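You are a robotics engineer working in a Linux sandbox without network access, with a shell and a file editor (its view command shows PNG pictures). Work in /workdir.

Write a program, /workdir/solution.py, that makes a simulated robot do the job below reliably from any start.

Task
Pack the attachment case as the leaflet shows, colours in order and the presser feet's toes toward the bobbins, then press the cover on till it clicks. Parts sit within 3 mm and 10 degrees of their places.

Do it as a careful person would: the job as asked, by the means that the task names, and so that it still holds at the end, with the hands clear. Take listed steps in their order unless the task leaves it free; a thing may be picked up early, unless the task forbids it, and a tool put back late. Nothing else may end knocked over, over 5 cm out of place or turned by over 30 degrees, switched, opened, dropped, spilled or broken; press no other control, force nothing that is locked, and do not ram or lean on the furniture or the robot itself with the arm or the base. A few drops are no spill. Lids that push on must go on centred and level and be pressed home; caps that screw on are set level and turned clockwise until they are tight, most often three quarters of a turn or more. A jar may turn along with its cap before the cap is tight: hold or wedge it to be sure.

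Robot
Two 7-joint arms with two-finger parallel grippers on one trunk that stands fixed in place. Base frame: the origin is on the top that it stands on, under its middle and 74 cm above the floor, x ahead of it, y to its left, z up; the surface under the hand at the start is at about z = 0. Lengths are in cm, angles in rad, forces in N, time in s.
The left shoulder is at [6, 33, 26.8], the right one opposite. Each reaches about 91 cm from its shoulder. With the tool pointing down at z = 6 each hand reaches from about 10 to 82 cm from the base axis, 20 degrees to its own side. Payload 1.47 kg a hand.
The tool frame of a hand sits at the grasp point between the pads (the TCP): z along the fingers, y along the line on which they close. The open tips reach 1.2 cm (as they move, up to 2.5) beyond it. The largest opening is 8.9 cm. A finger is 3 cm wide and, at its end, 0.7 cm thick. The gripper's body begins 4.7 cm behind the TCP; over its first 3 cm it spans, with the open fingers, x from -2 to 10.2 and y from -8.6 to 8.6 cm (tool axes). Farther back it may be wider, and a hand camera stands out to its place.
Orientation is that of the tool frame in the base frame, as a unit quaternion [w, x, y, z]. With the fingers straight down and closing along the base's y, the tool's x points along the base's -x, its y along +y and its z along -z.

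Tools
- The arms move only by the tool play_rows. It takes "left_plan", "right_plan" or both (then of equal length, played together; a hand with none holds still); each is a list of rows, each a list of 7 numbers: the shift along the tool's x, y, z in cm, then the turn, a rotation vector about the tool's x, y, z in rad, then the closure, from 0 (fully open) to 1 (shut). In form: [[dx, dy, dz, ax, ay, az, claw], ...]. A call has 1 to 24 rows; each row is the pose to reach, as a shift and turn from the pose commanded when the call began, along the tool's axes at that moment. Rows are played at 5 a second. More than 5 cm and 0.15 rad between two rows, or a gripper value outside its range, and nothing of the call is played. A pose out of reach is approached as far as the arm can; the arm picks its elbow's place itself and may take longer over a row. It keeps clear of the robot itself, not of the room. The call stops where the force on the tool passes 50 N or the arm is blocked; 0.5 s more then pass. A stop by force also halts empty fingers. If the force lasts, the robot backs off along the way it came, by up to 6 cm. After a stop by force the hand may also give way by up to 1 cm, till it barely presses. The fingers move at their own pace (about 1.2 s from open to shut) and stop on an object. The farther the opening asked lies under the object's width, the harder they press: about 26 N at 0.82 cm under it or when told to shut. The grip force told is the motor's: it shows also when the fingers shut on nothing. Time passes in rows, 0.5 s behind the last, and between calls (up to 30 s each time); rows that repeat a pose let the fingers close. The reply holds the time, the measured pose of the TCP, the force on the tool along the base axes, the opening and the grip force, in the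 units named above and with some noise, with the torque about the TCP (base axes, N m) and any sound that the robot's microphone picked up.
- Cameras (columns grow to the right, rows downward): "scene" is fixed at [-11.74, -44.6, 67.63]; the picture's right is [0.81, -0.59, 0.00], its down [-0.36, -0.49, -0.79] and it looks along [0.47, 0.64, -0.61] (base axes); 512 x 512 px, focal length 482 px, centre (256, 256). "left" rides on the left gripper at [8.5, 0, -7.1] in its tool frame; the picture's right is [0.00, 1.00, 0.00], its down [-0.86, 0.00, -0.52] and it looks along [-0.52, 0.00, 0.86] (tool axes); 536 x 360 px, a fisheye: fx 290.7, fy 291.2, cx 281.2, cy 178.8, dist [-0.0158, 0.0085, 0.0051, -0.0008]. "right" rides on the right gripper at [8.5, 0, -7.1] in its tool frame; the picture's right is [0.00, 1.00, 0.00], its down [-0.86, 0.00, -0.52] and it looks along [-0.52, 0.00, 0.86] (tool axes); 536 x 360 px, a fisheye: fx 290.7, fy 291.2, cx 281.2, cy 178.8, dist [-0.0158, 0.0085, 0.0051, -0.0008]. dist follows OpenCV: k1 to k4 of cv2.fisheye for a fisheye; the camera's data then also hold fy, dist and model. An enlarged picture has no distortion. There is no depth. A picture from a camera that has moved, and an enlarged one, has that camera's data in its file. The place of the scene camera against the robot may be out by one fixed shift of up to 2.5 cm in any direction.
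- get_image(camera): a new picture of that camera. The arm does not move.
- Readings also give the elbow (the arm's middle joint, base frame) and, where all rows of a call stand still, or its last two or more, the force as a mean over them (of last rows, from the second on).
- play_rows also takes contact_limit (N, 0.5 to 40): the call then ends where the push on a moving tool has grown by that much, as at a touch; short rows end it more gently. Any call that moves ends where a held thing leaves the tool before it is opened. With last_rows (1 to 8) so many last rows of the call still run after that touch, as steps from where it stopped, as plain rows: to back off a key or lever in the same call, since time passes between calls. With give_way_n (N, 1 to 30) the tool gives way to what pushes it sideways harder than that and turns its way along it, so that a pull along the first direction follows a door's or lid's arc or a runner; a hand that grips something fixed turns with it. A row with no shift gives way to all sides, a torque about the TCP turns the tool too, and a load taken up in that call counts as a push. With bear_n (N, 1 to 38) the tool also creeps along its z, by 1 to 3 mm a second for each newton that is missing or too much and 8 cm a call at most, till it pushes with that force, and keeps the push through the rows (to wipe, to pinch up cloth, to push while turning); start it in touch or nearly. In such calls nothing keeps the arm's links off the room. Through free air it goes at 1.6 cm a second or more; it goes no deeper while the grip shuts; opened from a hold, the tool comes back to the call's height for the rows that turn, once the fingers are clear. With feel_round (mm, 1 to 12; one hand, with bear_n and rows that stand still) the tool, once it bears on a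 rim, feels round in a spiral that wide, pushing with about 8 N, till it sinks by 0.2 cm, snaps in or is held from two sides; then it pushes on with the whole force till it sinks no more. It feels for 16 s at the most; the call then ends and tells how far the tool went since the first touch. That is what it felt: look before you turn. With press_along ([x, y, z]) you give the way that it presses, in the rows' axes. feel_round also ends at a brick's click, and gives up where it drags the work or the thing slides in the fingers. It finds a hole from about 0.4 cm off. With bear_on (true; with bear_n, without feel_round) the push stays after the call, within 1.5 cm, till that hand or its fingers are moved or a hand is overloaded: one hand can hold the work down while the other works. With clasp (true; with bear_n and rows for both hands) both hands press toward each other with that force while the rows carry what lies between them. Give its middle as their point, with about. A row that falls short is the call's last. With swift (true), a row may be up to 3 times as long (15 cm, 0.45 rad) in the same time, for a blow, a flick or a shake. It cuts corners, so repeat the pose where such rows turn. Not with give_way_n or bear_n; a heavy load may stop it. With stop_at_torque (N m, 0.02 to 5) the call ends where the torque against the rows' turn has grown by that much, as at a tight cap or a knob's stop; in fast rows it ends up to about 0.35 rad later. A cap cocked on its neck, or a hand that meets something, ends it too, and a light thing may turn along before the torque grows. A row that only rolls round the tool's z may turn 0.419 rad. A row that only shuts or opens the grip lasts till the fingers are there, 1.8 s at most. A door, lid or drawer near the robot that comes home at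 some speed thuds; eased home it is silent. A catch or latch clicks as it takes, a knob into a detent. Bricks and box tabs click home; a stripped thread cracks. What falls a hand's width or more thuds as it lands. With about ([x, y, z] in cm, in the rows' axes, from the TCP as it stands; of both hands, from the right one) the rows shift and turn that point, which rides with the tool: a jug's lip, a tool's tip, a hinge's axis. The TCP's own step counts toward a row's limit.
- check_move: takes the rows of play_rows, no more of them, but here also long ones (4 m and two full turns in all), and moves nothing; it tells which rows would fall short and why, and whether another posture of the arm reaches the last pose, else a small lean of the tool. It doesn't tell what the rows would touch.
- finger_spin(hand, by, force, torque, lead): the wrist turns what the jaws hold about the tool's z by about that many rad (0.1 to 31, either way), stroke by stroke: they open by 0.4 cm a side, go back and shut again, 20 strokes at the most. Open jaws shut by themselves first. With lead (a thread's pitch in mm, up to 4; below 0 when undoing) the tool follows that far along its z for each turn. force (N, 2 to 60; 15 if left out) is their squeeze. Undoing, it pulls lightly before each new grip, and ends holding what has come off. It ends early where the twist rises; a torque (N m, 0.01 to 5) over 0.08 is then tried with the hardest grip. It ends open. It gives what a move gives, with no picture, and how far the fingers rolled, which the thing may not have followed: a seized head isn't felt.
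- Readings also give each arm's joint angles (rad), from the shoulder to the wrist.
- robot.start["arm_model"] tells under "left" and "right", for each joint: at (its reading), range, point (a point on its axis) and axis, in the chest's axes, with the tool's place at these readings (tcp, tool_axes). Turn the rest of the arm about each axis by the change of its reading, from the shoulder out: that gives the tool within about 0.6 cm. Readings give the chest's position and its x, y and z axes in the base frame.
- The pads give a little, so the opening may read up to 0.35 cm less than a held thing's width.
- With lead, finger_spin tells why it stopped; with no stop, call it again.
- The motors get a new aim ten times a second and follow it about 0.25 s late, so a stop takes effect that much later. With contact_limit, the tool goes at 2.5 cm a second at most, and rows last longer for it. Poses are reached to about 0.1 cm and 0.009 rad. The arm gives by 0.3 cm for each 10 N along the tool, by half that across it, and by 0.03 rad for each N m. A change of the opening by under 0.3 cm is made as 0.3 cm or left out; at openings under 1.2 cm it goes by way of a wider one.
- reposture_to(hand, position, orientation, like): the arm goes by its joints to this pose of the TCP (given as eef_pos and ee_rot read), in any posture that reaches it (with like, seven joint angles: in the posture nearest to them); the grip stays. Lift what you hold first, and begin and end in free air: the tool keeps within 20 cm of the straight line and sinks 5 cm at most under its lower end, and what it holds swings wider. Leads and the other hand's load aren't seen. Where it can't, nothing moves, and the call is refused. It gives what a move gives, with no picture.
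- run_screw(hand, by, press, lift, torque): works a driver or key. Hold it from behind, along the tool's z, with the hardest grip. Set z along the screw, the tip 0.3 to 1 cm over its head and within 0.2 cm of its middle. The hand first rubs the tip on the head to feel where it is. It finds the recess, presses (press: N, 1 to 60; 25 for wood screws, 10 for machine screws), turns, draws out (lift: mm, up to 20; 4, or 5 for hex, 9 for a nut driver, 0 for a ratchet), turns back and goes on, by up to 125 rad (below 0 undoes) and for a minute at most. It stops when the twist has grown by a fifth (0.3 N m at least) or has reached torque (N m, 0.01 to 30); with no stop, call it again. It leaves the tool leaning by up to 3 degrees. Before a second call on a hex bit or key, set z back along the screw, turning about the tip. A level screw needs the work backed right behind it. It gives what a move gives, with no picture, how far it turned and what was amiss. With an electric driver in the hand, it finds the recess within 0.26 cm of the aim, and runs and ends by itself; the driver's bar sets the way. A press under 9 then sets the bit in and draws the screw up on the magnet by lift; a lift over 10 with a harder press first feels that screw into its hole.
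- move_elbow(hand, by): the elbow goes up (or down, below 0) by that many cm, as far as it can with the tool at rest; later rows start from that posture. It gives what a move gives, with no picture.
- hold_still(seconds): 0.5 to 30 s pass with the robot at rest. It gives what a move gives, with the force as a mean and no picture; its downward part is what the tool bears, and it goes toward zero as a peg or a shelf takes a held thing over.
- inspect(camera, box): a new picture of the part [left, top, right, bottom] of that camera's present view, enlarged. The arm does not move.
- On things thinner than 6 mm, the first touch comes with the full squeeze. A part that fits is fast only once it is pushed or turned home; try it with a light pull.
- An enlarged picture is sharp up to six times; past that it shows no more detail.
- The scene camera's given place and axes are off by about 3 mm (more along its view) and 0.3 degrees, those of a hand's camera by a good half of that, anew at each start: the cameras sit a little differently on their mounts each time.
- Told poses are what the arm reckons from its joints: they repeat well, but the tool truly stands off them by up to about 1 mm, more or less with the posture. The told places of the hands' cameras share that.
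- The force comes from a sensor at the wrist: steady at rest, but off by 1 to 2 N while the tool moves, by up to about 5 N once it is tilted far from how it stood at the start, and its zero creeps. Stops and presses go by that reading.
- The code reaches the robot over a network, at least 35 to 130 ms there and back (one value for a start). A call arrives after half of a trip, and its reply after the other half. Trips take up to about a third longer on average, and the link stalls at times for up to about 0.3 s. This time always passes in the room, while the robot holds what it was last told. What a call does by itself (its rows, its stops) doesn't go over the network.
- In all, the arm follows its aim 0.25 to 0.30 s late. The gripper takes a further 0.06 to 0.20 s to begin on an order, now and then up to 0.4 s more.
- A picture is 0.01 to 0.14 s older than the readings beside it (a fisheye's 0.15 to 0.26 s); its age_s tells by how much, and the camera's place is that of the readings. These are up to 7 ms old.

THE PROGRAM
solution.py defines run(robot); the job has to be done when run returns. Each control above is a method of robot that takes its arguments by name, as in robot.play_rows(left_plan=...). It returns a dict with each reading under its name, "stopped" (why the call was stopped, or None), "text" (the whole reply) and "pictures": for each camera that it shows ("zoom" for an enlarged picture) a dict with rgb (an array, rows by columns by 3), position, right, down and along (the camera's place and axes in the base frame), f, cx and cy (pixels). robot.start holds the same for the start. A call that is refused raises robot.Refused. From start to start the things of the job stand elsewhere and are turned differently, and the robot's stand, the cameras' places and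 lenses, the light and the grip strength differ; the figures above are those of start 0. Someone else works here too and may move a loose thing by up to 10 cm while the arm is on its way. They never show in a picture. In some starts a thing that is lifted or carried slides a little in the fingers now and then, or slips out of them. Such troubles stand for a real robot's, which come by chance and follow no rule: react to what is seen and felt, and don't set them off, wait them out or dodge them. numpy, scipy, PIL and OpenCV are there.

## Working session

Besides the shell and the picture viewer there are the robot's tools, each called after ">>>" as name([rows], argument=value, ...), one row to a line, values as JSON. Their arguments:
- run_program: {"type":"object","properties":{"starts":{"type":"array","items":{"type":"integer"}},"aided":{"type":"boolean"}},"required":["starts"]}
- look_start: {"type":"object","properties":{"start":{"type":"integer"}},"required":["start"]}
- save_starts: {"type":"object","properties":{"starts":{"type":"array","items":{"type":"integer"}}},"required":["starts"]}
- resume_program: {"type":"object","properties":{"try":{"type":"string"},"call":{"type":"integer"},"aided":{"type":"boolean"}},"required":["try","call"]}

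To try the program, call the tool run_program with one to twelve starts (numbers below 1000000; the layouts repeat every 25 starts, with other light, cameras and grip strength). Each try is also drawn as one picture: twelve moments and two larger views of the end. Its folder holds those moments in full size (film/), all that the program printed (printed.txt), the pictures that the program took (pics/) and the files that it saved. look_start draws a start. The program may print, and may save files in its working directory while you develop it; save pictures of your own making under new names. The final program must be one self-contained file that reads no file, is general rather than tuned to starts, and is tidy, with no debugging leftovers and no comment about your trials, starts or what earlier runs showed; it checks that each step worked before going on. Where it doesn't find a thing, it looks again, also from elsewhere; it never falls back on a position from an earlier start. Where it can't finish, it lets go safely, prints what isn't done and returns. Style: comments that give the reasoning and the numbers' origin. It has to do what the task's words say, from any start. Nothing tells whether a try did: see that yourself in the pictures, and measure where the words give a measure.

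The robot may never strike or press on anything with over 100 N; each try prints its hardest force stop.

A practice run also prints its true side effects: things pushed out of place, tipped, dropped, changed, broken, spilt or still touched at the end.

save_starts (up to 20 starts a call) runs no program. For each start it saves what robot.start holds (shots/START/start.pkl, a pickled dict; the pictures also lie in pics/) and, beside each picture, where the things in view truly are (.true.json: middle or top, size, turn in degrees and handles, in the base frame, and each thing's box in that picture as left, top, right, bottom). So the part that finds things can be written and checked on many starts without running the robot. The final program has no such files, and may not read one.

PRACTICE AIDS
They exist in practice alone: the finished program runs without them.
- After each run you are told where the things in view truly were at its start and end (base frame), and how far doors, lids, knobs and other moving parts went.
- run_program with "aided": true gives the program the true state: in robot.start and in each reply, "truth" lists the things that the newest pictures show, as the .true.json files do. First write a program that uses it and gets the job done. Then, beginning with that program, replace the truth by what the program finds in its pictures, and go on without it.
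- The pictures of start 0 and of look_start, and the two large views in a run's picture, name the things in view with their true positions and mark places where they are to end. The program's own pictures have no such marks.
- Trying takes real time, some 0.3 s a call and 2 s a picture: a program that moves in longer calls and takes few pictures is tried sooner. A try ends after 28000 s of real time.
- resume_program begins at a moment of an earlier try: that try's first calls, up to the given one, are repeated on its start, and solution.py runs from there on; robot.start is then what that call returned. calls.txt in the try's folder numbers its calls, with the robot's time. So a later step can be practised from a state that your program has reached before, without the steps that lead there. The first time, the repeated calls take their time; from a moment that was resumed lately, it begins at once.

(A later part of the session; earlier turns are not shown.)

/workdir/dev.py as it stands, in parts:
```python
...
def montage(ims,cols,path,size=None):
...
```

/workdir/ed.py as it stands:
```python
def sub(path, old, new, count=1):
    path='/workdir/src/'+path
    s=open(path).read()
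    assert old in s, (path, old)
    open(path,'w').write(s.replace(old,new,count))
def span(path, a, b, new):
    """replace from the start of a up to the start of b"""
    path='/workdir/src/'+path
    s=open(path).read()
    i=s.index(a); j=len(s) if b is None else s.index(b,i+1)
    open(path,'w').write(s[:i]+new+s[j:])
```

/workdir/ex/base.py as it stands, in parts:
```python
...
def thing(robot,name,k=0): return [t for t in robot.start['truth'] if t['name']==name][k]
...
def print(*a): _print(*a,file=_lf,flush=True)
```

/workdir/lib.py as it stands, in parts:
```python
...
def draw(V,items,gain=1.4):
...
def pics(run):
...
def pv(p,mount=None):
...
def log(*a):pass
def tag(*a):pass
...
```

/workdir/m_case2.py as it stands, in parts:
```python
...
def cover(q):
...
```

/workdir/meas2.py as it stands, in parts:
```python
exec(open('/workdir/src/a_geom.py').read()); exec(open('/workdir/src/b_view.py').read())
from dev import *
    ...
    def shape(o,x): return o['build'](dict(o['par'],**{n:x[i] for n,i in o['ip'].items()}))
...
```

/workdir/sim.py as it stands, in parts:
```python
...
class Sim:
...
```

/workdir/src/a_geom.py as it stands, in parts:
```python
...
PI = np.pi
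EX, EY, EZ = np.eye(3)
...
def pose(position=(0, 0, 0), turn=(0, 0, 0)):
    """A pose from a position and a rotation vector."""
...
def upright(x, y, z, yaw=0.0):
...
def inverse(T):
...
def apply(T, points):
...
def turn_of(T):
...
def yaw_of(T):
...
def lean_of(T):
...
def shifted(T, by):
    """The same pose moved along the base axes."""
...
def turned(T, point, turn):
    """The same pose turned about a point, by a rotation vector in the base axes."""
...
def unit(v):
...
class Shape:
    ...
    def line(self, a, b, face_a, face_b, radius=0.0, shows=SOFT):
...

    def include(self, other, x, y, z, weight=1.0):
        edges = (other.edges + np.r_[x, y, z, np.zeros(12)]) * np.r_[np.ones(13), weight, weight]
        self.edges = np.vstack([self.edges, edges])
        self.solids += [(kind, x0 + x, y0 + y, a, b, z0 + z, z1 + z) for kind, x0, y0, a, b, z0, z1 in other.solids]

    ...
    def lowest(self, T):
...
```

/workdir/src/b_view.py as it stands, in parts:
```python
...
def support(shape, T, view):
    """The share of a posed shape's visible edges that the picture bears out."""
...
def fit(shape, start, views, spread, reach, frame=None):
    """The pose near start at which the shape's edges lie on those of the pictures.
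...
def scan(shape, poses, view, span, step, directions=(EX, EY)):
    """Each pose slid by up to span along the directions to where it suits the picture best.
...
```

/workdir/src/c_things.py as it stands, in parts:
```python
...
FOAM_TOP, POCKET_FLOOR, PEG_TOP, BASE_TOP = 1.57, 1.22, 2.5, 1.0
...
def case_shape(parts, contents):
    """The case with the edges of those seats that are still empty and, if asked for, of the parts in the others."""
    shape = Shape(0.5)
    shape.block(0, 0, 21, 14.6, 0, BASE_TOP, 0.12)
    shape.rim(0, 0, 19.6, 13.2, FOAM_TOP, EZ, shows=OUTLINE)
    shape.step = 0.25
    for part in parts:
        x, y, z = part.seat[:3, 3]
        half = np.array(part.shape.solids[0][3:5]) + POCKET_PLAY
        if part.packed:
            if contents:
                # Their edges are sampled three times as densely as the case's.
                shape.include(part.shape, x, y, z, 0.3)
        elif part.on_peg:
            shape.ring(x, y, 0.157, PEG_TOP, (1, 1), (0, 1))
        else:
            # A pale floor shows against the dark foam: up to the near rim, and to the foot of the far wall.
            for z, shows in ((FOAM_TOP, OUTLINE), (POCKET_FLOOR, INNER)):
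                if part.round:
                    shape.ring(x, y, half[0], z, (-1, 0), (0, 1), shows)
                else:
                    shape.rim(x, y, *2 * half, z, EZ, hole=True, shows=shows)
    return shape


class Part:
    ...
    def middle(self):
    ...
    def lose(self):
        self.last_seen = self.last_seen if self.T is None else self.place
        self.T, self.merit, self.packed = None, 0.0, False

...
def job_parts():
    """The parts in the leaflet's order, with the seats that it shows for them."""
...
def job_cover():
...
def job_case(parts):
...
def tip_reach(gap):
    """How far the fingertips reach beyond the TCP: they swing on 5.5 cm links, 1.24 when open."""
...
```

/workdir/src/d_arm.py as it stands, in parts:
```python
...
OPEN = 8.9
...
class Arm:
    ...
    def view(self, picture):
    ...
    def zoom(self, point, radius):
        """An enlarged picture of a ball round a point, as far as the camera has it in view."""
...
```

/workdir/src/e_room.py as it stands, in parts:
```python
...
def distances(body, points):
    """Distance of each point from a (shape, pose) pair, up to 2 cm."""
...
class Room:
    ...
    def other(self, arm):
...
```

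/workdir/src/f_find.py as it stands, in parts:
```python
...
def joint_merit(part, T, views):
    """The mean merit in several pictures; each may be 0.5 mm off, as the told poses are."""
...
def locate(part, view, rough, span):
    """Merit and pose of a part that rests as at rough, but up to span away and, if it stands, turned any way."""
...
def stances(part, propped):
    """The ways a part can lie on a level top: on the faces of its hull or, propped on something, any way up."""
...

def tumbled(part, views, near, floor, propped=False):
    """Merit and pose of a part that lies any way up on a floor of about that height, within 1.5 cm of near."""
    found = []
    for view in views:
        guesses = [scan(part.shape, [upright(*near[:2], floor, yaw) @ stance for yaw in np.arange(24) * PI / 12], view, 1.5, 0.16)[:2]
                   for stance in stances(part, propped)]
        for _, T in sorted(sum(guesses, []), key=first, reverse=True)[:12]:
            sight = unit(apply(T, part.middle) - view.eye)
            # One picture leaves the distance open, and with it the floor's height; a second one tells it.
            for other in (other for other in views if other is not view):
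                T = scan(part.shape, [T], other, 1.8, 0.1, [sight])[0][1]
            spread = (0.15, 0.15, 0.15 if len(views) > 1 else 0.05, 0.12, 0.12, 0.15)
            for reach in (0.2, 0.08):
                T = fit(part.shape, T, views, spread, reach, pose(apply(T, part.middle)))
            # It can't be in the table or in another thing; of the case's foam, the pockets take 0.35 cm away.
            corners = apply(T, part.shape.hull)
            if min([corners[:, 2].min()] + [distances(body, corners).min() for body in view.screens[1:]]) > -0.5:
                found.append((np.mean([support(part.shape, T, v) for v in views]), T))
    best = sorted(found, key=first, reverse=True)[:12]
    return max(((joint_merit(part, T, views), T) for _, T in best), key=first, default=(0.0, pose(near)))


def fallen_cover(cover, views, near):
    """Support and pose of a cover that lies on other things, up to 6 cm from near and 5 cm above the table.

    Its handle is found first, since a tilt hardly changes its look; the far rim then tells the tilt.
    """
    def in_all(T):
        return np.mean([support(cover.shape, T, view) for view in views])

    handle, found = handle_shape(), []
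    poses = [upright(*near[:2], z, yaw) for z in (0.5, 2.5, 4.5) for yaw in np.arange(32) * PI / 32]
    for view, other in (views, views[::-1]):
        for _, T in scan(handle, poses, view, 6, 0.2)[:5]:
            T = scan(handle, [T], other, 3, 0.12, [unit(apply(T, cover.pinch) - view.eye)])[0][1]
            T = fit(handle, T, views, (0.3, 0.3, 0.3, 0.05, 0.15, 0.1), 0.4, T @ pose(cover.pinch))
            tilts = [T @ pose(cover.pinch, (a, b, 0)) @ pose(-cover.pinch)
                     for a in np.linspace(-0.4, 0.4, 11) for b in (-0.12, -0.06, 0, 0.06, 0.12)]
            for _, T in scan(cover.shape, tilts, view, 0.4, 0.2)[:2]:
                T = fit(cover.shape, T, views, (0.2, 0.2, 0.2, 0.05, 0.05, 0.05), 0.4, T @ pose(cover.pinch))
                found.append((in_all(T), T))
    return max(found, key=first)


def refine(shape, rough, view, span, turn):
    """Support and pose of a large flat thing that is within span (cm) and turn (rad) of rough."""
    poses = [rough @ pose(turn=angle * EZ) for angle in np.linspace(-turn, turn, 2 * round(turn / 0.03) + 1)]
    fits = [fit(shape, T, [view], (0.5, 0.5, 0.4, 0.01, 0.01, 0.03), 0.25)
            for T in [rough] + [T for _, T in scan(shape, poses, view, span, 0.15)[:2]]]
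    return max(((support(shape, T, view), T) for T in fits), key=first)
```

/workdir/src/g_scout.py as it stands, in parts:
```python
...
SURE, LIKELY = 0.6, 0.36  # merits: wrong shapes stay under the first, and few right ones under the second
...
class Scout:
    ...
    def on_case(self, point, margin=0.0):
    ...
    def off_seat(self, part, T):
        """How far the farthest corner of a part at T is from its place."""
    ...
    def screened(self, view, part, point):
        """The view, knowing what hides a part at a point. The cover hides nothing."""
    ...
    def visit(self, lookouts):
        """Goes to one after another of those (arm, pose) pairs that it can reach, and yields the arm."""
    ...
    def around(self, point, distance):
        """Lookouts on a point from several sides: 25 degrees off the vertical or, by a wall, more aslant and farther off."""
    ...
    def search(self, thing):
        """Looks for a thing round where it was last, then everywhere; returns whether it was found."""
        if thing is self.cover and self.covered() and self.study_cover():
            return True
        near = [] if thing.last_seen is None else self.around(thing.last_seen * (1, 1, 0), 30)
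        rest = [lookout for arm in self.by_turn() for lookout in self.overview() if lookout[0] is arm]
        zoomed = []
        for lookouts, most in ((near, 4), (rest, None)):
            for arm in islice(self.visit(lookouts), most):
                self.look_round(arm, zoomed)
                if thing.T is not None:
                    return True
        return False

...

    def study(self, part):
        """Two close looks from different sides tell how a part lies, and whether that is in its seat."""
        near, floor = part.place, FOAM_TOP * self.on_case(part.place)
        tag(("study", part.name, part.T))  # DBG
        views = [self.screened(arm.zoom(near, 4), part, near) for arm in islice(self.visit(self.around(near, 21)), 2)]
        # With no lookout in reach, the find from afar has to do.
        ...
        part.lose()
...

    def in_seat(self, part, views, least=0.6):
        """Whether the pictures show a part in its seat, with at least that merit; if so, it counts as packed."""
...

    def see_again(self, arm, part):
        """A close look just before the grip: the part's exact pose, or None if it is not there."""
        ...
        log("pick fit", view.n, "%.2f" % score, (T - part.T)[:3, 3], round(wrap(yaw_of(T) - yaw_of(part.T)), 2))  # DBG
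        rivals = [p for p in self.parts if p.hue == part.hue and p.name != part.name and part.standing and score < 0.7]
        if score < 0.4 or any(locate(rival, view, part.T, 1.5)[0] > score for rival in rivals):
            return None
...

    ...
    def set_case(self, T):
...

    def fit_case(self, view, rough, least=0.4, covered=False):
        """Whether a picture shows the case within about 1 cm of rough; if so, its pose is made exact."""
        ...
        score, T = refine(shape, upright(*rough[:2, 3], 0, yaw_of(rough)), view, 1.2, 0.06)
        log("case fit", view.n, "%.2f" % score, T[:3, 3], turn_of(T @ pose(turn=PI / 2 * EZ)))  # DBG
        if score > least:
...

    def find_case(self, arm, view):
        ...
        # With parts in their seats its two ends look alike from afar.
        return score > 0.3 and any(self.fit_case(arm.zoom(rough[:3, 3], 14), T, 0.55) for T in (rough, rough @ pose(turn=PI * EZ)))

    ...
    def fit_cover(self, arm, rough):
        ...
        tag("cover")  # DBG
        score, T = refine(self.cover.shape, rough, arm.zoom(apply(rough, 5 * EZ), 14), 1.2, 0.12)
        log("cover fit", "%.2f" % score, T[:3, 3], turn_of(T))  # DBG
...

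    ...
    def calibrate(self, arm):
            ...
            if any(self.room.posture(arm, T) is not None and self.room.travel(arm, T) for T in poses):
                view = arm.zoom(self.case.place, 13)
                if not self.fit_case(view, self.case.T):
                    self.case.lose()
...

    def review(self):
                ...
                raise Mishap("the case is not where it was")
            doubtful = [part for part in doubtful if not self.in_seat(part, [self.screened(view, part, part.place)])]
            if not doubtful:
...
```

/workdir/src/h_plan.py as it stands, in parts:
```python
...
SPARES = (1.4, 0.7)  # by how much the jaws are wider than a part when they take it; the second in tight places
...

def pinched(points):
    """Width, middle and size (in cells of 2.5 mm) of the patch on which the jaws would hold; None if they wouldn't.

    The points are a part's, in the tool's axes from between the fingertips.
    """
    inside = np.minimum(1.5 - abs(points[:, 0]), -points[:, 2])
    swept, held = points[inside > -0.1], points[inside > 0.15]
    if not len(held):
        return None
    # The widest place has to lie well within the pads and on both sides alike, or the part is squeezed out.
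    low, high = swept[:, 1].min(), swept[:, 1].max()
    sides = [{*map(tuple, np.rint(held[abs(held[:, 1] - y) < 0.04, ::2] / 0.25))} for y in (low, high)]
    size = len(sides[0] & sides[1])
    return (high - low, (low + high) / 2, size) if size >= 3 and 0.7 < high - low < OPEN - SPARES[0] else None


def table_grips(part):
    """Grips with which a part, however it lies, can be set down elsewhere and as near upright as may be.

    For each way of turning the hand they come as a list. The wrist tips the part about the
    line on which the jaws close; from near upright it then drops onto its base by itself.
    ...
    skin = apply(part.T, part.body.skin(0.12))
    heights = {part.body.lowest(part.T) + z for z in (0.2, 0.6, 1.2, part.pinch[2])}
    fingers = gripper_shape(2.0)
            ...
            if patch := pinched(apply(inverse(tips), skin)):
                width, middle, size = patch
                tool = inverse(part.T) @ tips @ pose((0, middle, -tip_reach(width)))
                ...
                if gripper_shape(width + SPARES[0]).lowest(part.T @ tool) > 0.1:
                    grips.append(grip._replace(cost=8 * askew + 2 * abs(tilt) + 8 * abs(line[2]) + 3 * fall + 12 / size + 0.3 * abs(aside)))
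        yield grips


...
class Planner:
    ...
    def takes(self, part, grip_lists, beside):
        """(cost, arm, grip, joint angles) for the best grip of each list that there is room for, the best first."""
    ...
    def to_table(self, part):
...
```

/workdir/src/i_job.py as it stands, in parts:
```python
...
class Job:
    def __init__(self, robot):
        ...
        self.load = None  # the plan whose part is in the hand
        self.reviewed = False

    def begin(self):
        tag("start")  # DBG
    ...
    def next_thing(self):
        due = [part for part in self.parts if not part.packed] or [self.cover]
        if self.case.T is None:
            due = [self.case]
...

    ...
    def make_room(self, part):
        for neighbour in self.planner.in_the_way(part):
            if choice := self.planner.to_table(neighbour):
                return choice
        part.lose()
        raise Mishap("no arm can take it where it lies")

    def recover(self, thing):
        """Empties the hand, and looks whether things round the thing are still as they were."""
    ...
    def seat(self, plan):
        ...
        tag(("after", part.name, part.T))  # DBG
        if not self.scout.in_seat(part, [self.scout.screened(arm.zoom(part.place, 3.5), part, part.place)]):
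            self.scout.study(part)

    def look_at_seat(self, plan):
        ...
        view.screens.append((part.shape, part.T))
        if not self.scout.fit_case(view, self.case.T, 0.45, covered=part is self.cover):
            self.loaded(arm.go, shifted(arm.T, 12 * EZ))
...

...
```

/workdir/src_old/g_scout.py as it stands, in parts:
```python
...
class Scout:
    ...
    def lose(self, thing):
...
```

```bash
cd /workdir && cat > tmp.py <<'EOF'
from ed import *
sub('a_geom.py','''    def include(self, other, x, y, z, weight=1.0):
        edges = (other.edges + np.r_[x, y, z, np.zeros(12)]) * np.r_[np.ones(13), weight, weight]
        self.edges = np.vstack([self.edges, edges])
''','''    def include(self, other, x, y, z, weight=1.0, above=0.0):
        """Takes in another shape's solids, and those of its edges that are above a height."""
        edges = (other.edges + np.r_[x, y, z, np.zeros(12)]) * np.r_[np.ones(13), weight, weight]
        self.edges = np.vstack([self.edges, edges[edges[:, 2] > above]])
''')
sub('c_things.py','shape.include(part.shape, x, y, z, 0.3)','shape.include(part.shape, x, y, z, 0.3, FOAM_TOP - 0.01)')
sub('f_find.py','''def refine(shape, rough, view, span, turn):
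    """Support and pose of a large flat thing that is within span (cm) and turn (rad) of rough."""
    poses = [rough @ pose(turn=angle * EZ) for angle in np.linspace(-turn, turn, 2 * round(turn / 0.03) + 1)]
    fits = [fit(shape, T, [view], (0.5, 0.5, 0.4, 0.01, 0.01, 0.03), 0.25)
            for T in [rough] + [T for _, T in scan(shape, poses, view, span, 0.15)[:2]]]
''','''def refine(shape, rough, view, turn, level=False):
    """Support and pose of a large flat thing within 1.2 cm and turn (rad) of rough; if level, at its height and tilt."""
    poses = [rough @ pose(turn=angle * EZ) for angle in np.linspace(-turn, turn, 2 * round(turn / 0.03) + 1)]
    spread = (0.5, 0.5, 0.01, 0.0005, 0.0005, 0.03) if level else (0.5, 0.5, 0.4, 0.01, 0.01, 0.03)
    starts = [rough] + [T for _, T in scan(shape, poses, view, 1.2, 0.15)[:2]]
    fits = [fit(shape, T, [view], spread, 0.25) for T in starts]
''')
span('g_scout.py','    def fit_case(','        log("case fit"','''    def fit_case(self, view, rough, least=0.4, exact=False):
        """Whether a picture shows the case within about 1 cm of rough; if so, its pose is taken from it.

        For exact work its height and tilt are free to take up the errors of arm and camera, and packed parts,
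        which have play, don't count. Else they do: from afar or through the cover, a full case's outline is faint.
        """
        if exact:
            view.screens += [(part.body, rough @ part.seat) for part in self.parts if part.packed]
        level = upright(*rough[:2, 3], 0, yaw_of(rough))
        score, T = refine(case_shape(self.parts, not exact), level, view, 0.06, not exact)
''')
sub('g_scout.py','''        return score > 0.3 and any(self.fit_case(arm.zoom(rough[:3, 3], 14), T, 0.55) for T in (rough, rough @ pose(turn=PI * EZ)))''',
'''        return score > 0.3 and any(self.fit_case(arm.zoom(rough[:3, 3], 14), T, 0.55, exact=self.untouched)
                                   for T in (rough, rough @ pose(turn=PI * EZ)))''')
sub('g_scout.py','arm.zoom(apply(rough, 5 * EZ), 14), 1.2, 0.12)','arm.zoom(apply(rough, 5 * EZ), 14), 0.12)')
sub('g_scout.py','''                view = arm.zoom(self.case.place, 13)
                if not self.fit_case(view, self.case.T):''','''                view = arm.zoom(self.case.place, 13)
                if not self.fit_case(view, self.case.T, exact=True):''')
sub('i_job.py','0.45, covered=part is self.cover)','0.45, exact=part is not self.cover)')
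EOF
python tmp.py
cat > t_case2.py <<'EOF'
from lib import *
class A: pass
sets=[('022_start4',(4,9,13,18,19,24,29,35,41,49,56,71,79,84),(31,18.5)),('020_start21',(96,98,99,102,110,125),(36.04,-16.5)),('020_start0',(116,118),(36.03,23.5)),('020_start4',(89,90,91,92,93,94,96),(31,18.5))]
E=[]
for run,ids,c in sets:
    P=pics(run)
    for i in ids:
        sc=Scout.__new__(Scout); sc.parts=job_parts(); sc.case=job_case(sc.parts); sc.room=A(); sc.room.things=sc.parts
        for p in sc.parts:p.packed=True
        V=pv(P[i]); V.n=i; R=upright(*c,0,-PI/2)
        s,T=refine(case_shape(sc.parts,True),R,V,0.06,True); sc.set_case(T)
        E.append([s,*(T-R)[:3,3],*turn_of(inverse(R)@T)*10])
        if P[i]['tag']=='review':
            out=[]
            import lib; lib.log=lambda *a: out.append(a[-1])
            for p in sc.parts: sc.in_seat(p,[sc.screened(V,p,p.place)])
            print(run,i,'|'.join(out))
    del P
E=np.array(E); print('min',E[:,0].min().round(2),'med',np.median(E[:,0]).round(2),'rms',np.sqrt((E[:,1:]**2).mean(0)),'max',abs(E[:,1:]).max(0)); print('   cover:',E[[15,16,17,18,19,21,28],:3].round(2).tolist())
EOF
python t_case2.py
```

```text
022_start4 4 1.04 0.01|1.06 0.03|1.04 0.06|1.01 0.02|0.92 0.06|1.00 0.09|0.85 0.07|0.93 0.08|0.88 0.04|1.07 0.07|0.99 0.11|1.01 0.07|0.86 0.03
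022_start4 9 1.05 0.04|1.06 0.03|1.04 0.05|1.01 0.01|0.90 0.07|0.99 0.09|0.88 0.07|0.93 0.08|0.90 0.05|1.07 0.07|0.99 0.11|1.02 0.07|0.86 0.04
022_start4 13 1.05 0.03|1.06 0.04|1.03 0.05|1.02 0.02|0.92 0.08|0.99 0.10|0.87 0.08|0.93 0.07|0.88 0.05|1.06 0.08|0.97 0.11|1.02 0.08|0.87 0.03
022_start4 18 1.03 0.03|1.05 0.03|1.03 0.03|1.02 0.00|0.89 0.10|0.98 0.14|0.89 0.10|0.91 0.08|0.88 0.04|0.97 0.42|0.99 0.13|1.03 0.09|0.86 0.04
022_start4 19 1.03 0.05|1.06 0.03|1.04 0.04|1.06 0.01|1.00 0.04|1.01 0.07|0.98 0.06|0.79 0.35|0.80 0.10|0.95 0.47|1.02 0.04|1.03 0.05|0.84 0.05
020_start21 96 1.07 0.05|1.07 0.03|1.03 0.02|1.02 0.01|0.83 0.01|0.91 0.03|0.97 0.05|0.94 0.02|0.88 0.06|1.02 0.04|0.99 0.05|0.99 0.07|0.96 0.02
020_start0 116 1.04 0.02|1.02 0.02|0.98 0.03|0.98 0.04|0.91 0.04|0.79 0.04|0.82 0.03|0.81 0.08|0.78 0.09|1.02 0.04|0.89 0.01|0.93 0.03|0.67 0.06
020_start4 89 1.01 0.03|0.96 0.37|1.01 0.02|0.96 0.03|0.84 0.06|0.86 0.07|0.89 0.08|0.84 0.04|0.82 0.10|1.04 0.06|0.92 0.06|0.94 0.05|0.66 0.05
min 0.48 med 0.69 rms [0.055 0.057 0.009 0.002 0.002 0.039] max [0.149 0.138 0.025 0.004 0.005 0.078]
   cover: [[0.51, 0.02, 0.05], [0.51, 0.0, 0.07], [0.53, -0.0, 0.05], [0.55, 0.01, 0.08], [0.53, 0.07, 0.08], [0.48, -0.01, -0.03], [0.51, 0.05, -0.01]]
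```

```bash
cd /workdir && cat > t_case3.py <<'EOF'
from lib import *
sets=[('022_start4',range(0,90),(31,18.5)),('020_start21',(98,99,102,110,125),(36.04,-16.5)),('020_start0',(118,),(36.03,23.5)),('020_start4',(96,),(31,18.5))]
parts=job_parts(); cover=job_cover()
for p in parts:p.packed=True
S=case_shape(parts,True)
for run,ids,c in sets:
    P=pics(run)
    for i in ids:
        if i>=len(P) or not (isinstance(P[i]['tag'],tuple) and P[i]['tag'][0]=='seat' and P[i]['tag'][1]=='cover'): continue
        V=pv(P[i]); V.screens.append((cover.shape,P[i]['T']@P[i]['tag'][2])); R=upright(*c,0,-PI/2)
        s,T=refine(S,R,V,0.06,True)
        w=[refine(S,shifted(R,np.array(d)),V,0.06,True)[0] for d in ((3,0,0),(-3,0,0),(0,3.6,0),(0,-3.6,0),(2,2,0),(0,7,0))]
        print(run,i,'%.2f'%s,(T-R)[:2,3],np.round(w,2))
    del P
EOF
python t_case3.py
```

```text
020_start21 98 0.57 [0.023 0.054] [0.15 0.14 0.36 0.45 0.13 0.33]
020_start21 99 0.58 [0.004 0.073] [0.16 0.24 0.36 0.46 0.14 0.33]
020_start21 102 0.59 [-0.002  0.043] [0.19 0.2  0.35 0.43 0.14 0.32]
020_start21 110 0.60 [0.013 0.082] [0.17 0.16 0.37 0.43 0.16 0.34]
020_start21 125 0.58 [0.069 0.078] [0.18 0.19 0.36 0.45 0.2  0.34]
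020_start0 118 0.54 [-0.007 -0.031] [0.16 0.25 0.34 0.43 0.13 0.29]
020_start4 96 0.55 [ 0.049 -0.011] [0.16 0.15 0.36 0.32 0.15 0.37]
```

```bash
cd /workdir && cat > tmp.py <<'EOF'
from ed import *
span('f_find.py','def tumbled(','def fallen_cover','''def tumbled(part, views, near, floor, hints=(), propped=False):
    """Merit and pose of a part that lies any way up on a floor of about that height, within 1.5 cm of near.

    hints: poses to try besides.
    """
    starts, found, skin = list(hints), [], part.shape.skin(0.4)
    poses = [[upright(*near[:2], floor, yaw) @ stance for yaw in np.arange(24) * PI / 12]
             for stance in stances(part, propped)]
    for view in views:
        guesses = sum((scan(part.shape, turns, view, 1.5, 0.16)[:2] for turns in poses), [])
        for _, T in sorted(guesses, key=first, reverse=True)[:12]:
            sight = unit(apply(T, part.middle) - view.eye)
            # One picture leaves the distance open, and with it the floor's height; a second one tells it.
            for other in (other for other in views if other is not view):
                T = scan(part.shape, [T], other, 1.8, 0.1, [sight])[0][1]
            starts.append(T)
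    spread = (0.15, 0.15, 0.15 if len(views) > 1 else 0.05, 0.12, 0.12, 0.15)
    for T in starts:
        for reach in (0.2, 0.08):
            T = fit(part.shape, T, views, spread, reach, pose(apply(T, part.middle)))
        # It can't be in the table or in another thing; of the case's foam, the pockets take 0.35 cm away.
        points = apply(T, skin)
        if min([points[:, 2].min()] + [distances(body, points).min() for body in views[0].screens[1:]]) > -0.5:
            found.append((np.mean([support(part.shape, T, view) for view in views]), T))
    best = sorted(found, key=first, reverse=True)[:12]
    return max(((joint_merit(part, T, views), T) for _, T in best), key=first, default=(0.0, pose(near)))


''')
span('g_scout.py','    def study(self, part):','    def see_again','''    def study(self, part, least=0.45):
        """Two close looks from different sides tell how a part lies, and whether that is in its seat."""
        near, floor = part.place, FOAM_TOP * self.on_case(part.place)
        hints = [part.T] + [self.case.T @ part.seat] * bool(floor) if self.case.T is not None else []
        tag(("study", part.name, part.T))  # DBG
        views = [self.screened(arm.zoom(near, 4), part, near) for arm in islice(self.visit(self.around(near, 21)), 2)]
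        # With no lookout in reach, the find from afar has to do.
        score, T = tumbled(part, views, near, floor, hints) if views else (part.merit / SURE, part.T)
        part.lose()
        if views and score < 0.7:
            # With so many more poses to choose from, some fit better by chance; hence the handicap.
            propped = tumbled(part, views, near, floor, propped=True)
            score, T = propped if propped[0] > score + 0.08 else (score, T)
        if part.on_peg and T[2, 2] < 0:
            T = turned(T, apply(T, part.middle), PI * T[:3, 0])
        log("study", part.name, len(views), "%.2f" % score, "at", apply(T, part.middle), "lean %.2f" % lean_of(T), "lowest %.2f" % part.shape.lowest(T))  # DBG
        if floor and views and self.in_seat(part, views, (score, T)):
            return
        if score > (least if len(views) > 1 else SURE):
            if abs(part.shape.lowest(T)) < 0.25:
                level = upright(*apply(T, part.middle)[:2], part.middle[2], yaw_of(T)) @ pose(-part.middle)
                T = level if lean_of(T) < 0.12 else shifted(T, -part.shape.lowest(T) * EZ)
            part.T, part.merit = T, 1.0

    def in_seat(self, part, views, *rivals):
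        """Whether the pictures show a part in its seat, rather than as the (merit, pose) rivals; then it is packed."""
        seat = self.case.T @ part.seat
        # It may lie within its pocket's play, or be tipped and ride on the rim; the freer fit has to be clearly better.
        fits = [(0.08, fit(part.shape, seat, views, (0.06, 0.06, 0.02, 0.005, 0.005, 0.03), 0.1)),
                (0, fit(part.shape, seat, views, (0.2, 0.2, 0.2, 0.1, 0.1, 0.15), 0.2))]
        score, T = max([(bonus + joint_merit(part, T, views), T) for bonus, T in fits] + list(rivals), key=first)
        off = self.off_seat(part, T)
        log("in seat", part.name, views[0].n, "%.2f %.2f" % (score, off))  # DBG
        # The task allows 3 mm; on the rim, a corner is 3.5 mm up.
        if score < 0.58 or off > 0.27:
            return False
        part.T, part.merit, part.packed = seat, 1.0, True
        return True

''')
EOF
python tmp.py
cat > t_study.py <<'EOF'
from lib import *
import lib,time
class A: pass
P=pics('022_start4')
print([(p['n'],p['tag'][1][:6]) for p in P if isinstance(p['tag'],tuple) and p['tag'][0]=='study'])
ims=[]
ids=[p['n'] for p in P if isinstance(p['tag'],tuple) and p['tag'][0]=='study']
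for i in ids[::2]:
    sc=Scout.__new__(Scout); sc.parts=job_parts(); sc.case=job_case(sc.parts); sc.room=A(); sc.room.things=sc.parts
    for p in sc.parts:p.packed=True
    V=pv(P[19]); s,T=refine(case_shape(sc.parts,True),upright(31,18.5,0,-PI/2),V,0.06,True); sc.set_case(T)
    name,T0=P[i]['tag'][1:]; part=[p for p in sc.parts if p.name==name][0]; part.packed=False; part.T=T0
    Vs=[pv(P[i]),pv(P[i+1])]
    for V in Vs: V.n=i
    class Ar:
        def zoom(s,*a): return Vs2.pop(0)
    Vs2=list(Vs); sc.around=lambda *a:None; sc.visit=lambda *a:[Ar(),Ar()]
    lib.log=lambda *a: print('  ',*a)
    t=time.time(); sc.study(part); print(i,name,part.packed,'%.1fs'%(time.time()-t))
    if part.T is not None: ims+=[draw(V,[(part.shape,part.T)]) for V in Vs]
montage(ims,4,'v/a.png',(300,300))
EOF
python t_study.py
```

```text
[(20, 'orange'), (21, 'orange'), (26, 'orange'), (27, 'orange'), (31, 'orange'), (32, 'orange'), (37, 'orange'), (38, 'orange'), (45, 'zip fo'), (46, 'zip fo'), (52, 'zip fo'), (53, 'zip fo'), (61, 'zip fo'), (62, 'zip fo'), (75, 'zip fo'), (76, 'zip fo'), (81, 'zip fo'), (82, 'zip fo'), (87, 'zip fo'), (88, 'zip fo')]
   study orange needle pack 2 0.89 at [35.178 24.905  2.092] lean 0.21 lowest 1.08
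   in seat orange needle pack 20 0.89 0.53
20 orange needle pack False 2.8s
   study orange needle pack 2 0.92 at [35.183 24.966  2.106] lean 0.22 lowest 1.08
   in seat orange needle pack 26 0.92 0.53
26 orange needle pack False 2.8s
   study orange needle pack 2 0.60 at [35.387 24.693  2.781] lean 0.36 lowest 1.67
   in seat orange needle pack 31 0.94 0.55
31 orange needle pack False 10.6s
   study orange needle pack 2 0.94 at [35.053 24.935  2.113] lean 0.25 lowest 1.11
   in seat orange needle pack 37 0.94 0.67
37 orange needle pack False 2.9s
   study zip foot 2 0.22 at [38.778 12.488  4.259] lean 1.61 lowest 2.49
   in seat zip foot 45 0.22 16.93
45 zip foot False 20.5s
   study zip foot 2 0.65 at [30.922 26.17   2.476] lean 0.01 lowest 1.27
   in seat zip foot 52 0.89 0.20
52 zip foot True 19.5s
   study zip foot 2 0.81 at [30.858 26.278  2.379] lean 0.01 lowest 1.16
   in seat zip foot 61 0.87 0.16
61 zip foot True 4.8s
   study zip foot 2 0.29 at [38.999 11.124  5.486] lean 1.48 lowest 3.51
   in seat zip foot 75 0.29 19.12
75 zip foot False 20.0s
   study zip foot 2 0.34 at [37.259 24.036  2.613] lean 0.09 lowest 1.33
   in seat zip foot 81 0.34 8.78
81 zip foot False 16.5s
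   study zip foot 2 0.82 at [30.854 26.181  2.321] lean 0.00 lowest 1.12
   in seat zip foot 87 0.90 0.10
87 zip foot True 4.5s
```

```bash
cd /workdir && cat > tmp.py <<'EOF'
from ed import *
sub('f_find.py','''def tumbled(part, views, near, floor, hints=(), propped=False):
    """Merit and pose of a part that lies any way up on a floor of about that height, within 1.5 cm of near.

    hints: poses to try besides.
    """
    starts, found, skin = list(hints), [], part.shape.skin(0.4)
''','''def tumbled(part, views, near, floor, hints=(), propped=False):
    """Merit and pose of a part that lies as hinted, or any way up within 1.5 cm of near on a floor about that high."""
    starts, found, skin = list(hints), [], part.shape.skin(0.4)
''')
sub('f_find.py','views[0].screens[1:]]) > -0.5:','views[0].screens[1:]]) > -0.6:')
span('g_scout.py','    def study(self, part, least=0.45):','    def see_again','''    def study(self, part):
        """Two close looks from different sides tell how a part lies, and whether that is in its seat."""
        near, rough, floor = part.place, part.T, FOAM_TOP * self.on_case(part.place)
        tag(("study", part.name, part.T))  # DBG
        views = self.close_looks(part, near)
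        # With no lookout in reach, the find from afar has to do.
        score, T = tumbled(part, views, near, floor, [rough]) if views else (part.merit / SURE, rough)
        part.lose()
        if floor and views:
            score, T = max((score, T), self.by_seat(part, views), key=first)
        if views and score < 0.7:
            # With so many more poses to choose from, some fit better by chance; hence the handicap.
            propped = tumbled(part, views, near, floor, propped=True)
            score, T = propped if propped[0] > score + 0.08 else (score, T)
        if part.on_peg and T[2, 2] < 0:
            T = turned(T, apply(T, part.middle), PI * T[:3, 0])
        log("study", part.name, len(views), "%.2f" % score, "at", apply(T, part.middle), "lean %.2f" % lean_of(T), "lowest %.2f" % part.shape.lowest(T))  # DBG
        if score > (0.45 if len(views) > 1 else SURE):
            self.note(part, T)

    def close_looks(self, part, point):
        return [self.screened(arm.zoom(point, 4), part, point) for arm in islice(self.visit(self.around(point, 21)), 2)]

    def note(self, part, T):
        """Takes a fitted pose for true. The table's height is known better than a fit tells it."""
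        if abs(part.shape.lowest(T)) < 0.25:
            level = upright(*apply(T, part.middle)[:2], part.middle[2], yaw_of(T)) @ pose(-part.middle)
            T = level if lean_of(T) < 0.12 else shifted(T, -part.shape.lowest(T) * EZ)
        part.packed = self.is_seated(part, T)
        part.T, part.merit = self.case.T @ part.seat if part.packed else T, 1.0

    def is_seated(self, part, T):
        # The task allows 3 mm; on the rim, a corner is 3.5 mm up.
        return self.case.T is not None and self.off_seat(part, T) < 0.27

    def by_seat(self, part, views):
        """Merit and pose of a part that is in its seat or rides on its rim; the merit is 0 unless that is sure."""
        seat = self.case.T @ part.seat
        # The freer fit has to be clearly better.
        fits = [(0.08, fit(part.shape, seat, views, (0.06, 0.06, 0.02, 0.005, 0.005, 0.03), 0.1)),
                (0, fit(part.shape, seat, views, (0.2, 0.2, 0.2, 0.1, 0.1, 0.15), 0.2))]
        score, T = max(((bonus + joint_merit(part, T, views), T) for bonus, T in fits), key=first)
        log("in seat", part.name, views[0].n, "%.2f %.2f" % (score, self.off_seat(part, T)))  # DBG
        return score * (score > SURE), T

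    def in_seat(self, part, view):
        """Whether one picture shows a part in its seat; if so, it counts as packed."""
        score, T = self.by_seat(part, [self.screened(view, part, part.place)])
        if score and self.is_seated(part, T):
            self.note(part, T)
            return True
        return False

''')
sub('g_scout.py','if not self.in_seat(part, [self.screened(view, part, part.place)])]','if not self.in_seat(part, view)]')
sub('i_job.py','self.scout.in_seat(part, [self.scout.screened(arm.zoom(part.place, 3.5), part, part.place)])','self.scout.in_seat(part, arm.zoom(part.place, 3.5))')
# see_again
sub('g_scout.py','''        rivals = [p for p in self.parts if p.hue == part.hue and p.name != part.name and part.standing and score < 0.7]
        if score < 0.4 or any(locate(rival, view, part.T, 1.5)[0] > score for rival in rivals):''',
'''        # A part that was told from afar may be one of its like; on the case it has had a close look already.
        doubtful = score < 0.7 and part.standing and not self.on_case(part.place)
        rivals = [p for p in self.parts if doubtful and p.hue == part.hue and p.name != part.name]
        if score < 0.4 or any(locate(rival, view, part.T, 1.5)[0] > score + 0.1 for rival in rivals):''')
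# search
sub('g_scout.py','''        near = [] if thing.last_seen is None''','''        if thing in self.parts and thing.last_seen is not None and self.on_case(thing.last_seen):
            # A part that fills its own pocket doesn't stand out as a stray.
            views = self.close_looks(thing, apply(self.case.T @ thing.seat, thing.middle))
            score, T = self.by_seat(thing, views) if views else (0, None)
            if score:
                self.note(thing, T)
                return True
        near = [] if thing.last_seen is None''')
sub('c_things.py','''        self.last_seen = self.last_seen if self.T is None else self.place
''','''        if self.merit == 1:
            self.last_seen = self.place
''')
EOF
python tmp.py; python t_study.py | cut -c1-150; grep -n "merit" src/*.py | grep -v "f_find\|b_view" | cut -c1-170
```

```text
[(20, 'orange'), (21, 'orange'), (26, 'orange'), (27, 'orange'), (31, 'orange'), (32, 'orange'), (37, 'orange'), (38, 'orange'), (45, 'zip fo'), (46, 
   in seat orange needle pack 20 0.86 0.53
   study orange needle pack 2 0.89 at [35.178 24.905  2.092] lean 0.21 lowest 1.08
20 orange needle pack False 2.9s
   in seat orange needle pack 26 0.90 0.51
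   study orange needle pack 2 0.92 at [35.183 24.966  2.106] lean 0.22 lowest 1.08
26 orange needle pack False 2.7s
   in seat orange needle pack 31 0.94 0.55
   study orange needle pack 2 0.95 at [35.171 24.972  2.084] lean 0.23 lowest 1.07
31 orange needle pack False 2.8s
   in seat orange needle pack 37 0.79 0.57
   study orange needle pack 2 0.94 at [35.053 24.935  2.113] lean 0.25 lowest 1.11
37 orange needle pack False 3.0s
   in seat zip foot 45 0.08 0.00
   study zip foot 2 0.22 at [38.778 12.488  4.259] lean 1.61 lowest 2.49
45 zip foot False 21.8s
   in seat zip foot 52 0.89 0.20
   study zip foot 2 0.89 at [30.888 26.287  2.403] lean 0.00 lowest 1.19
52 zip foot True 4.7s
   in seat zip foot 61 0.87 0.16
   study zip foot 2 0.87 at [30.859 26.252  2.406] lean 0.01 lowest 1.19
61 zip foot True 4.5s
   in seat zip foot 75 0.08 0.00
   study zip foot 2 0.29 at [38.999 11.124  5.486] lean 1.48 lowest 3.51
75 zip foot False 20.2s
   in seat zip foot 81 0.27 0.07
   study zip foot 2 0.34 at [37.259 24.036  2.613] lean 0.09 lowest 1.33
81 zip foot False 16.4s
   in seat zip foot 87 0.90 0.10
   study zip foot 2 0.90 at [30.855 26.18   2.366] lean 0.00 lowest 1.16
87 zip foot True 4.4s
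src/c_things.py:144:        self.T, self.merit, self.packed = None, 0.0, False
src/c_things.py:160:        if self.merit == 1:
src/c_things.py:162:        self.T, self.merit, self.packed = None, 0.0, False
src/g_scout.py:7:SURE, LIKELY = 0.6, 0.36  # merits: wrong shapes stay under the first, and few right ones under the second
src/g_scout.py:36:        return [thing for thing in self.room.things if thing.merit < least]
src/g_scout.py:115:        log("survey", len(charts), self.room.low, self.room.high, *["\n   %s %.2f %s" % (t.name, t.merit, None if t.T is None else (t.T[:3, 3].round(2)
src/g_scout.py:117:            thing.merit = float(thing.T is not None)
src/g_scout.py:181:        kinds = {part.name: part for part in sorted(self.parts, key=lambda p: p.merit, reverse=True)}.values()
src/g_scout.py:195:        if score > max(p.merit for p in [part, *rivals]):
src/g_scout.py:199:            part.T, part.merit = T, score if self.untouched else score * SURE
src/g_scout.py:207:        score, T = tumbled(part, views, near, floor, [rough]) if views else (part.merit / SURE, rough)
src/g_scout.py:230:        part.T, part.merit = self.case.T @ part.seat if part.packed else T, 1.0
src/g_scout.py:237:        """Merit and pose of a part that is in its seat or rides on its rim; the merit is 0 unless that is sure."""
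src/g_scout.py:242:        score, T = max(((bonus + joint_merit(part, T, views), T) for bonus, T in fits), key=first)
src/g_scout.py:272:        self.case.T, self.case.merit = T, 1.0
src/g_scout.py:329:                self.cover.T, self.cover.merit = upright(*T[:2, 3], 0, yaw_of(T)), 1.0
src/g_scout.py:339:            self.cover.T, self.cover.merit = T, 1.0
```

```bash
cd /workdir && sed -n 154,260p runs/022_start4/log.txt | grep -v "in seat\|rollout\|elbow" | cut -c1-200 | head -60
```

```text
 696.1 == orange needle pack [35.21 24.83  2.2 ]
 696.1 option left orange needle pack cost 5.7 w 2.20 1.4 lean 0.23 put -0.02 twists -1.23 -0.97 goal [46.  58.5  0. ] 5
 711.8 pick fit 22 0.96 [-0.041 -0.063 -0.011] 0.0
 717.0 gripped 1.35 [ 0.016 -0.054 -0.144] [ 0.  -0.6  4.1]
 720.1 MISHAP orange needle pack the jaws did not close on it as they should
 720.1 == orange needle pack False
 725.6 case fit 24 0.68 [31.169 18.548  0.122] [ 0.009  0.007 -0.001]
 725.6 speck [36.   24.5   2.17] red bobbin 0.02 yellow bobbin 0.15 zip foot 0.20 gliding foot 0.19 hemming foot 0.26 bobbin case 0.21 oil bottle 0.23 seam guide 0.26 orange needle pack 0.71 orange ne
 725.6 clutter 5 (array([ 28. , -78.5,   0. ]), array([ 48., -44.,  27.]))
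 734.4 study orange needle pack 2 0.43 at [35.429 24.977  3.149] lean 0.26 lowest 1.78
 746.7 case fit 29 0.77 [31.001 18.503 -0.048] [ 0.005 -0.002 -0.004]
 746.7 speck [35.5  25.    2.17] red bobbin 0.25 yellow bobbin 0.25 zip foot 0.24 gliding foot 0.15 hemming foot 0.03 bobbin case 0.00 oil bottle 0.09 seam guide 0.23 orange needle pack 0.33 orange ne
 746.7 clutter 5 (array([ 28. , -78.5,   0. ]), array([ 48., -44.,  27.]))
 758.1 study orange needle pack 2 0.95 at [35.17  24.968  2.081] lean 0.23 lowest 1.09
 758.1 == orange needle pack [35.17 24.97  2.08]
 758.1 option left orange needle pack cost 7.3 w 2.20 1.4 lean 0.23 put 0.01 twists 1.89 2.03 goal [33.5 -1.5  0. ] 25
 778.9 pick fit 33 0.97 [-0.03   0.015  0.023] -0.0
 783.8 gripped 1.41 [-0.024  0.095 -0.183] [ 0.8 -0.4  4.8]
 787.4 MISHAP orange needle pack the jaws did not close on it as they should
 787.4 == orange needle pack False
 790.7 case fit 35 0.70 [31.29  18.789  0.446] [ 0.012 -0.009  0.   ]
 790.7 speck [36.   24.5   2.17] red bobbin 0.01 yellow bobbin 0.09 zip foot 0.14 gliding foot 0.16 hemming foot 0.36 bobbin case 0.20 oil bottle 0.23 seam guide 0.37 orange needle pack 0.70 orange ne
 790.7 clutter 5 (array([ 28. , -78.5,   0. ]), array([ 48., -44.,  27.]))
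 798.7 study orange needle pack 2 0.75 at [34.513 24.764  1.507] lean 1.79 lowest 0.24
 798.7 == orange needle pack [34.51 24.76  1.26]
 798.7 option left zip foot cost 3.6 w 0.80 1.4 lean 0.01 put -0.01 twists 0.26 0.00 goal [31.  -0.5  0. ] 11
 823.4 pick fit 39 0.65 [ 0.239 -0.297  0.002] 0.1
 823.4 MISHAP orange needle pack it is not where it was
 826.9 case fit 41 0.69 [31.266 18.803  0.5  ] [ 0.017 -0.008  0.   ]
 826.9 speck [36.   25.5   2.17] red bobbin 0.01 yellow bobbin 0.06 gliding foot 0.23 hemming foot 0.02 bobbin case 0.25 orange needle pack 0.55 oil bottle 0.25 seam guide 0.50 zip foot 0.25 zip foot 
 826.9 speck [31.   26.5   2.17] gliding foot 0.43 bobbin case 0.32 seam guide 0.55 zip foot 0.45 zip foot 0.26
 826.9 speck [36.5  10.5   2.17] yellow bobbin 0.00 gliding foot 0.24 hemming foot 0.00 bobbin case 0.00 orange needle pack 0.01 oil bottle 0.00 seam guide 0.18 zip foot 0.23 zip foot 0.47
 826.9 clutter 5 (array([ 28. , -78.5,   0. ]), array([ 48., -44.,  27.]))
 840.2 study zip foot 2 0.22 at [38.778 12.488  4.259] lean 1.61 lowest 2.49
 840.2 == zip foot False
 861.6 clutter 5 (array([ 28. , -78.5,   0. ]), array([ 48., -44.,  27.]))
 865.8 case fit 49 0.74 [31.037 18.787 -0.079] [-0.01  0.   -0.  ]
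 865.8 speck [35.5  24.    2.17] red bobbin 0.33 yellow bobbin 0.33 gliding foot 0.26 hemming foot 0.01 bobbin case 0.02 orange needle pack 0.27 oil bottle 0.28 seam guide 0.20 zip foot 0.41 zip foot 
 865.8 speck [31.   25.5   2.17] gliding foot 0.40 bobbin case 0.24 seam guide 0.31 zip foot 0.63 zip foot 0.74
 865.8 clutter 5 (array([ 28. , -78.5,   0. ]), array([ 48., -44.,  27.]))
 881.4 study zip foot 2 0.86 at [30.884 26.278  2.268] lean 0.00 lowest 1.06
 881.4 == zip foot [30.88 26.28  2.27]
 886.9 option left zip foot cost 9.7 w 0.80 1.4 lean 0.00 put 0.00 twists 0.28 0.25 goal [30.8 26.5  1.1] 11
 890.0 pick fit 54 0.69 [-0.044 -0.109  0.005] 0.06
 890.0 MISHAP zip foot it is not where it was
 890.0 == zip foot False
 893.6 case fit 56 0.66 [30.936 18.609 -0.113] [-0.017 -0.01   0.01 ]
 893.6 speck [35.5  26.5   2.17] red bobbin 0.00 yellow bobbin 0.00 gliding foot 0.35 hemming foot 0.33 bobbin case 0.00 orange needle pack 0.48 oil bottle 0.03 seam guide 0.26 zip foot 0.31 zip foot 
 893.6 speck [31.5  26.5   2.17] gliding foot 0.32 bobbin case 0.36 seam guide 0.38 zip foot 0.53 zip foot 0.56
 893.6 speck [37.5  11.5   2.17] blue bobbin 0.03 gliding foot 0.23 bobbin case 0.25 seam guide 0.49 zip foot 0.12 zip foot 0.31
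 893.6 speck [32.   11.    2.17] gliding foot 0.13 bobbin case 0.49 seam guide 0.31 zip foot 0.22 zip foot 0.41
 893.6 clutter 5 (array([ 28. , -78.5,   0. ]), array([ 48., -44.,  27.]))
 910.4 study zip foot 2 0.88 at [30.852 26.263  2.314] lean 0.00 lowest 1.11
 910.4 == zip foot [30.85 26.26  2.31]
 915.5 option left zip foot cost 7.8 w 0.80 1.4 lean 0.00 put 0.00 twists 0.27 0.27 goal [30.6 26.3  1. ] 11
 918.6 pick fit 63 0.88 [-0.01  -0.003 -0.01 ] -0.01
 924.1 gripped 0.81 [-0.017  0.046  0.037] [ 0.1 -0.3  0.3]
 924.1 carry 5 top 4.1
 925.9 case fit 64 0.79 [30.986 18.504 -0.155] [0.001 0.017 0.001]
 925.9 held fit 65 0.88 [-0.041 -0.017  0.002] [ 0. -0. -0.]
```

```bash
cd /workdir && cat > tmp.py <<'EOF'
from ed import *
span('h_plan.py','def pinched(points):','def table_grips','''def pinched(points):
    """Width, middle and a cost for how poorly the jaws would hold; None if they wouldn't.

    The points are a part's, in the tool's axes from between the fingertips.
    """
    inside = np.minimum(1.5 - abs(points[:, 0]), -points[:, 2])
    swept, held = points[inside > -0.1], points[inside > 0.15]
    if not len(held):
        return None
    # The widest place has to lie well within the pads and on both sides alike, or the part is squeezed out.
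    low, high = swept[:, 1].min(), swept[:, 1].max()
    sides = [{*map(tuple, np.rint(held[abs(held[:, 1] - y) < 0.04, ::2] / 0.25))} for y in (low, high)]
    patch = np.array([*sides[0] & sides[1]]) * 0.25
    if len(patch) < 3 or not 0.7 < high - low < OPEN - SPARES[0]:
        return None
    # The fingertips are rounded, and ride off what is less than about 5 mm between them.
    return high - low, (low + high) / 2, 12 / len(patch) + 30 * max(0.5 + patch[:, 1].min(), 0)


''')
sub('h_plan.py','for z in (0.2, 0.6, 1.2, part.pinch[2])}','for z in (0.2, 0.5, 0.8, 1.2)}')
sub('h_plan.py','width, middle, size = patch','width, middle, weak = patch')
sub('h_plan.py','''                    grips.append(grip._replace(cost=8 * askew + 2 * abs(tilt) + 8 * abs(line[2]) + 3 * fall + 12 / size + 0.3 * abs(aside)))''',
'''                    cost = weak + 8 * askew + 2 * abs(tilt) + 8 * abs(line[2]) + 3 * fall + 0.3 * abs(aside)
                    grips.append(grip._replace(cost=cost))''')
sub('i_job.py','''        self.reviewed = False

    def begin''','''        self.blocked = None  # the part for which a neighbour was taken away; it has to go first
        self.reviewed = False

    def begin''')
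sub('i_job.py','''        due = [part for part in self.parts if not part.packed] or [self.cover]
''','''        due = sorted((part for part in self.parts if not part.packed), key=lambda part: part is not self.blocked)
        due = due or [self.cover]
''')
sub('i_job.py','''            if choice := self.planner.to_table(neighbour):
                return choice
''','''            if choice := self.planner.to_table(neighbour):
                # It may lean on the neighbour, so it is looked at afresh.
                self.blocked = part
                part.lose()
                return choice
''')
EOF
python tmp.py
cat > t_grip.py <<'EOF'
from lib import *
import sim
S=sim.Sim(4,np.random.default_rng(0),0); sim.patch(S); job=Job(S); job.begin(); sc=job.scout
sc.set_case(upright(31,18.5,0,-PI/2))
for p in sc.parts: p.packed=True
sc.set_case(sc.case.T)
p=sc.parts[9]; p.packed=False
for sg in (1,-1):
  p.T=turned(sc.case.T@p.seat,p.place,sg*0.23*EY); p.T=shifted(p.T,(1.2-p.body.lowest(p.T))*EZ)
  for c,arm,g,j in job.planner.takes(p,table_grips(p),())[:6]:
    T=p.T@g.tool; tips=apply(T,tip_reach(g.width)*EZ); print(sg,arm.name,'%.1f %.1f'%(c,g.cost),'w %.2f'%g.width,g.spare,tips,'top %.2f'%apply(p.T,p.body.hull)[:,2].max())
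  p.T=sc.case.T@p.seat
EOF
python t_grip.py
```

```text
1 left 7.6 7.2 w 2.20 1.4 [35.448 23.4    2.388] top 3.16
1 left 8.6 7.2 w 2.20 1.4 [35.448 23.4    2.388] top 3.16
1 left 9.7 8.8 w 4.80 0.7 [35.4 24.9  2.4] top 3.16
1 right 10.0 7.2 w 2.20 1.4 [35.448 23.4    2.388] top 3.16
1 left 10.1 9.7 w 2.20 1.4 [35.589 22.9    2.99 ] top 3.16
1 right 10.5 9.8 w 2.20 1.4 [35.589 24.4    2.99 ] top 3.16
-1 left 9.7 8.8 w 4.80 0.7 [35.4 24.9  2.4] top 3.16
-1 right 10.6 8.8 w 4.80 0.7 [35.4 24.9  2.4] top 3.16
-1 right 11.5 8.8 w 4.80 0.7 [35.4 24.9  2.4] top 3.16
-1 right 11.9 11.5 w 4.80 0.7 [36.9   24.9    3.119] top 3.16
-1 left 11.9 8.8 w 4.80 0.7 [35.4 24.9  2.4] top 3.16
-1 right 12.6 11.1 w 4.80 0.7 [36.9   24.9    3.052] top 3.16
```

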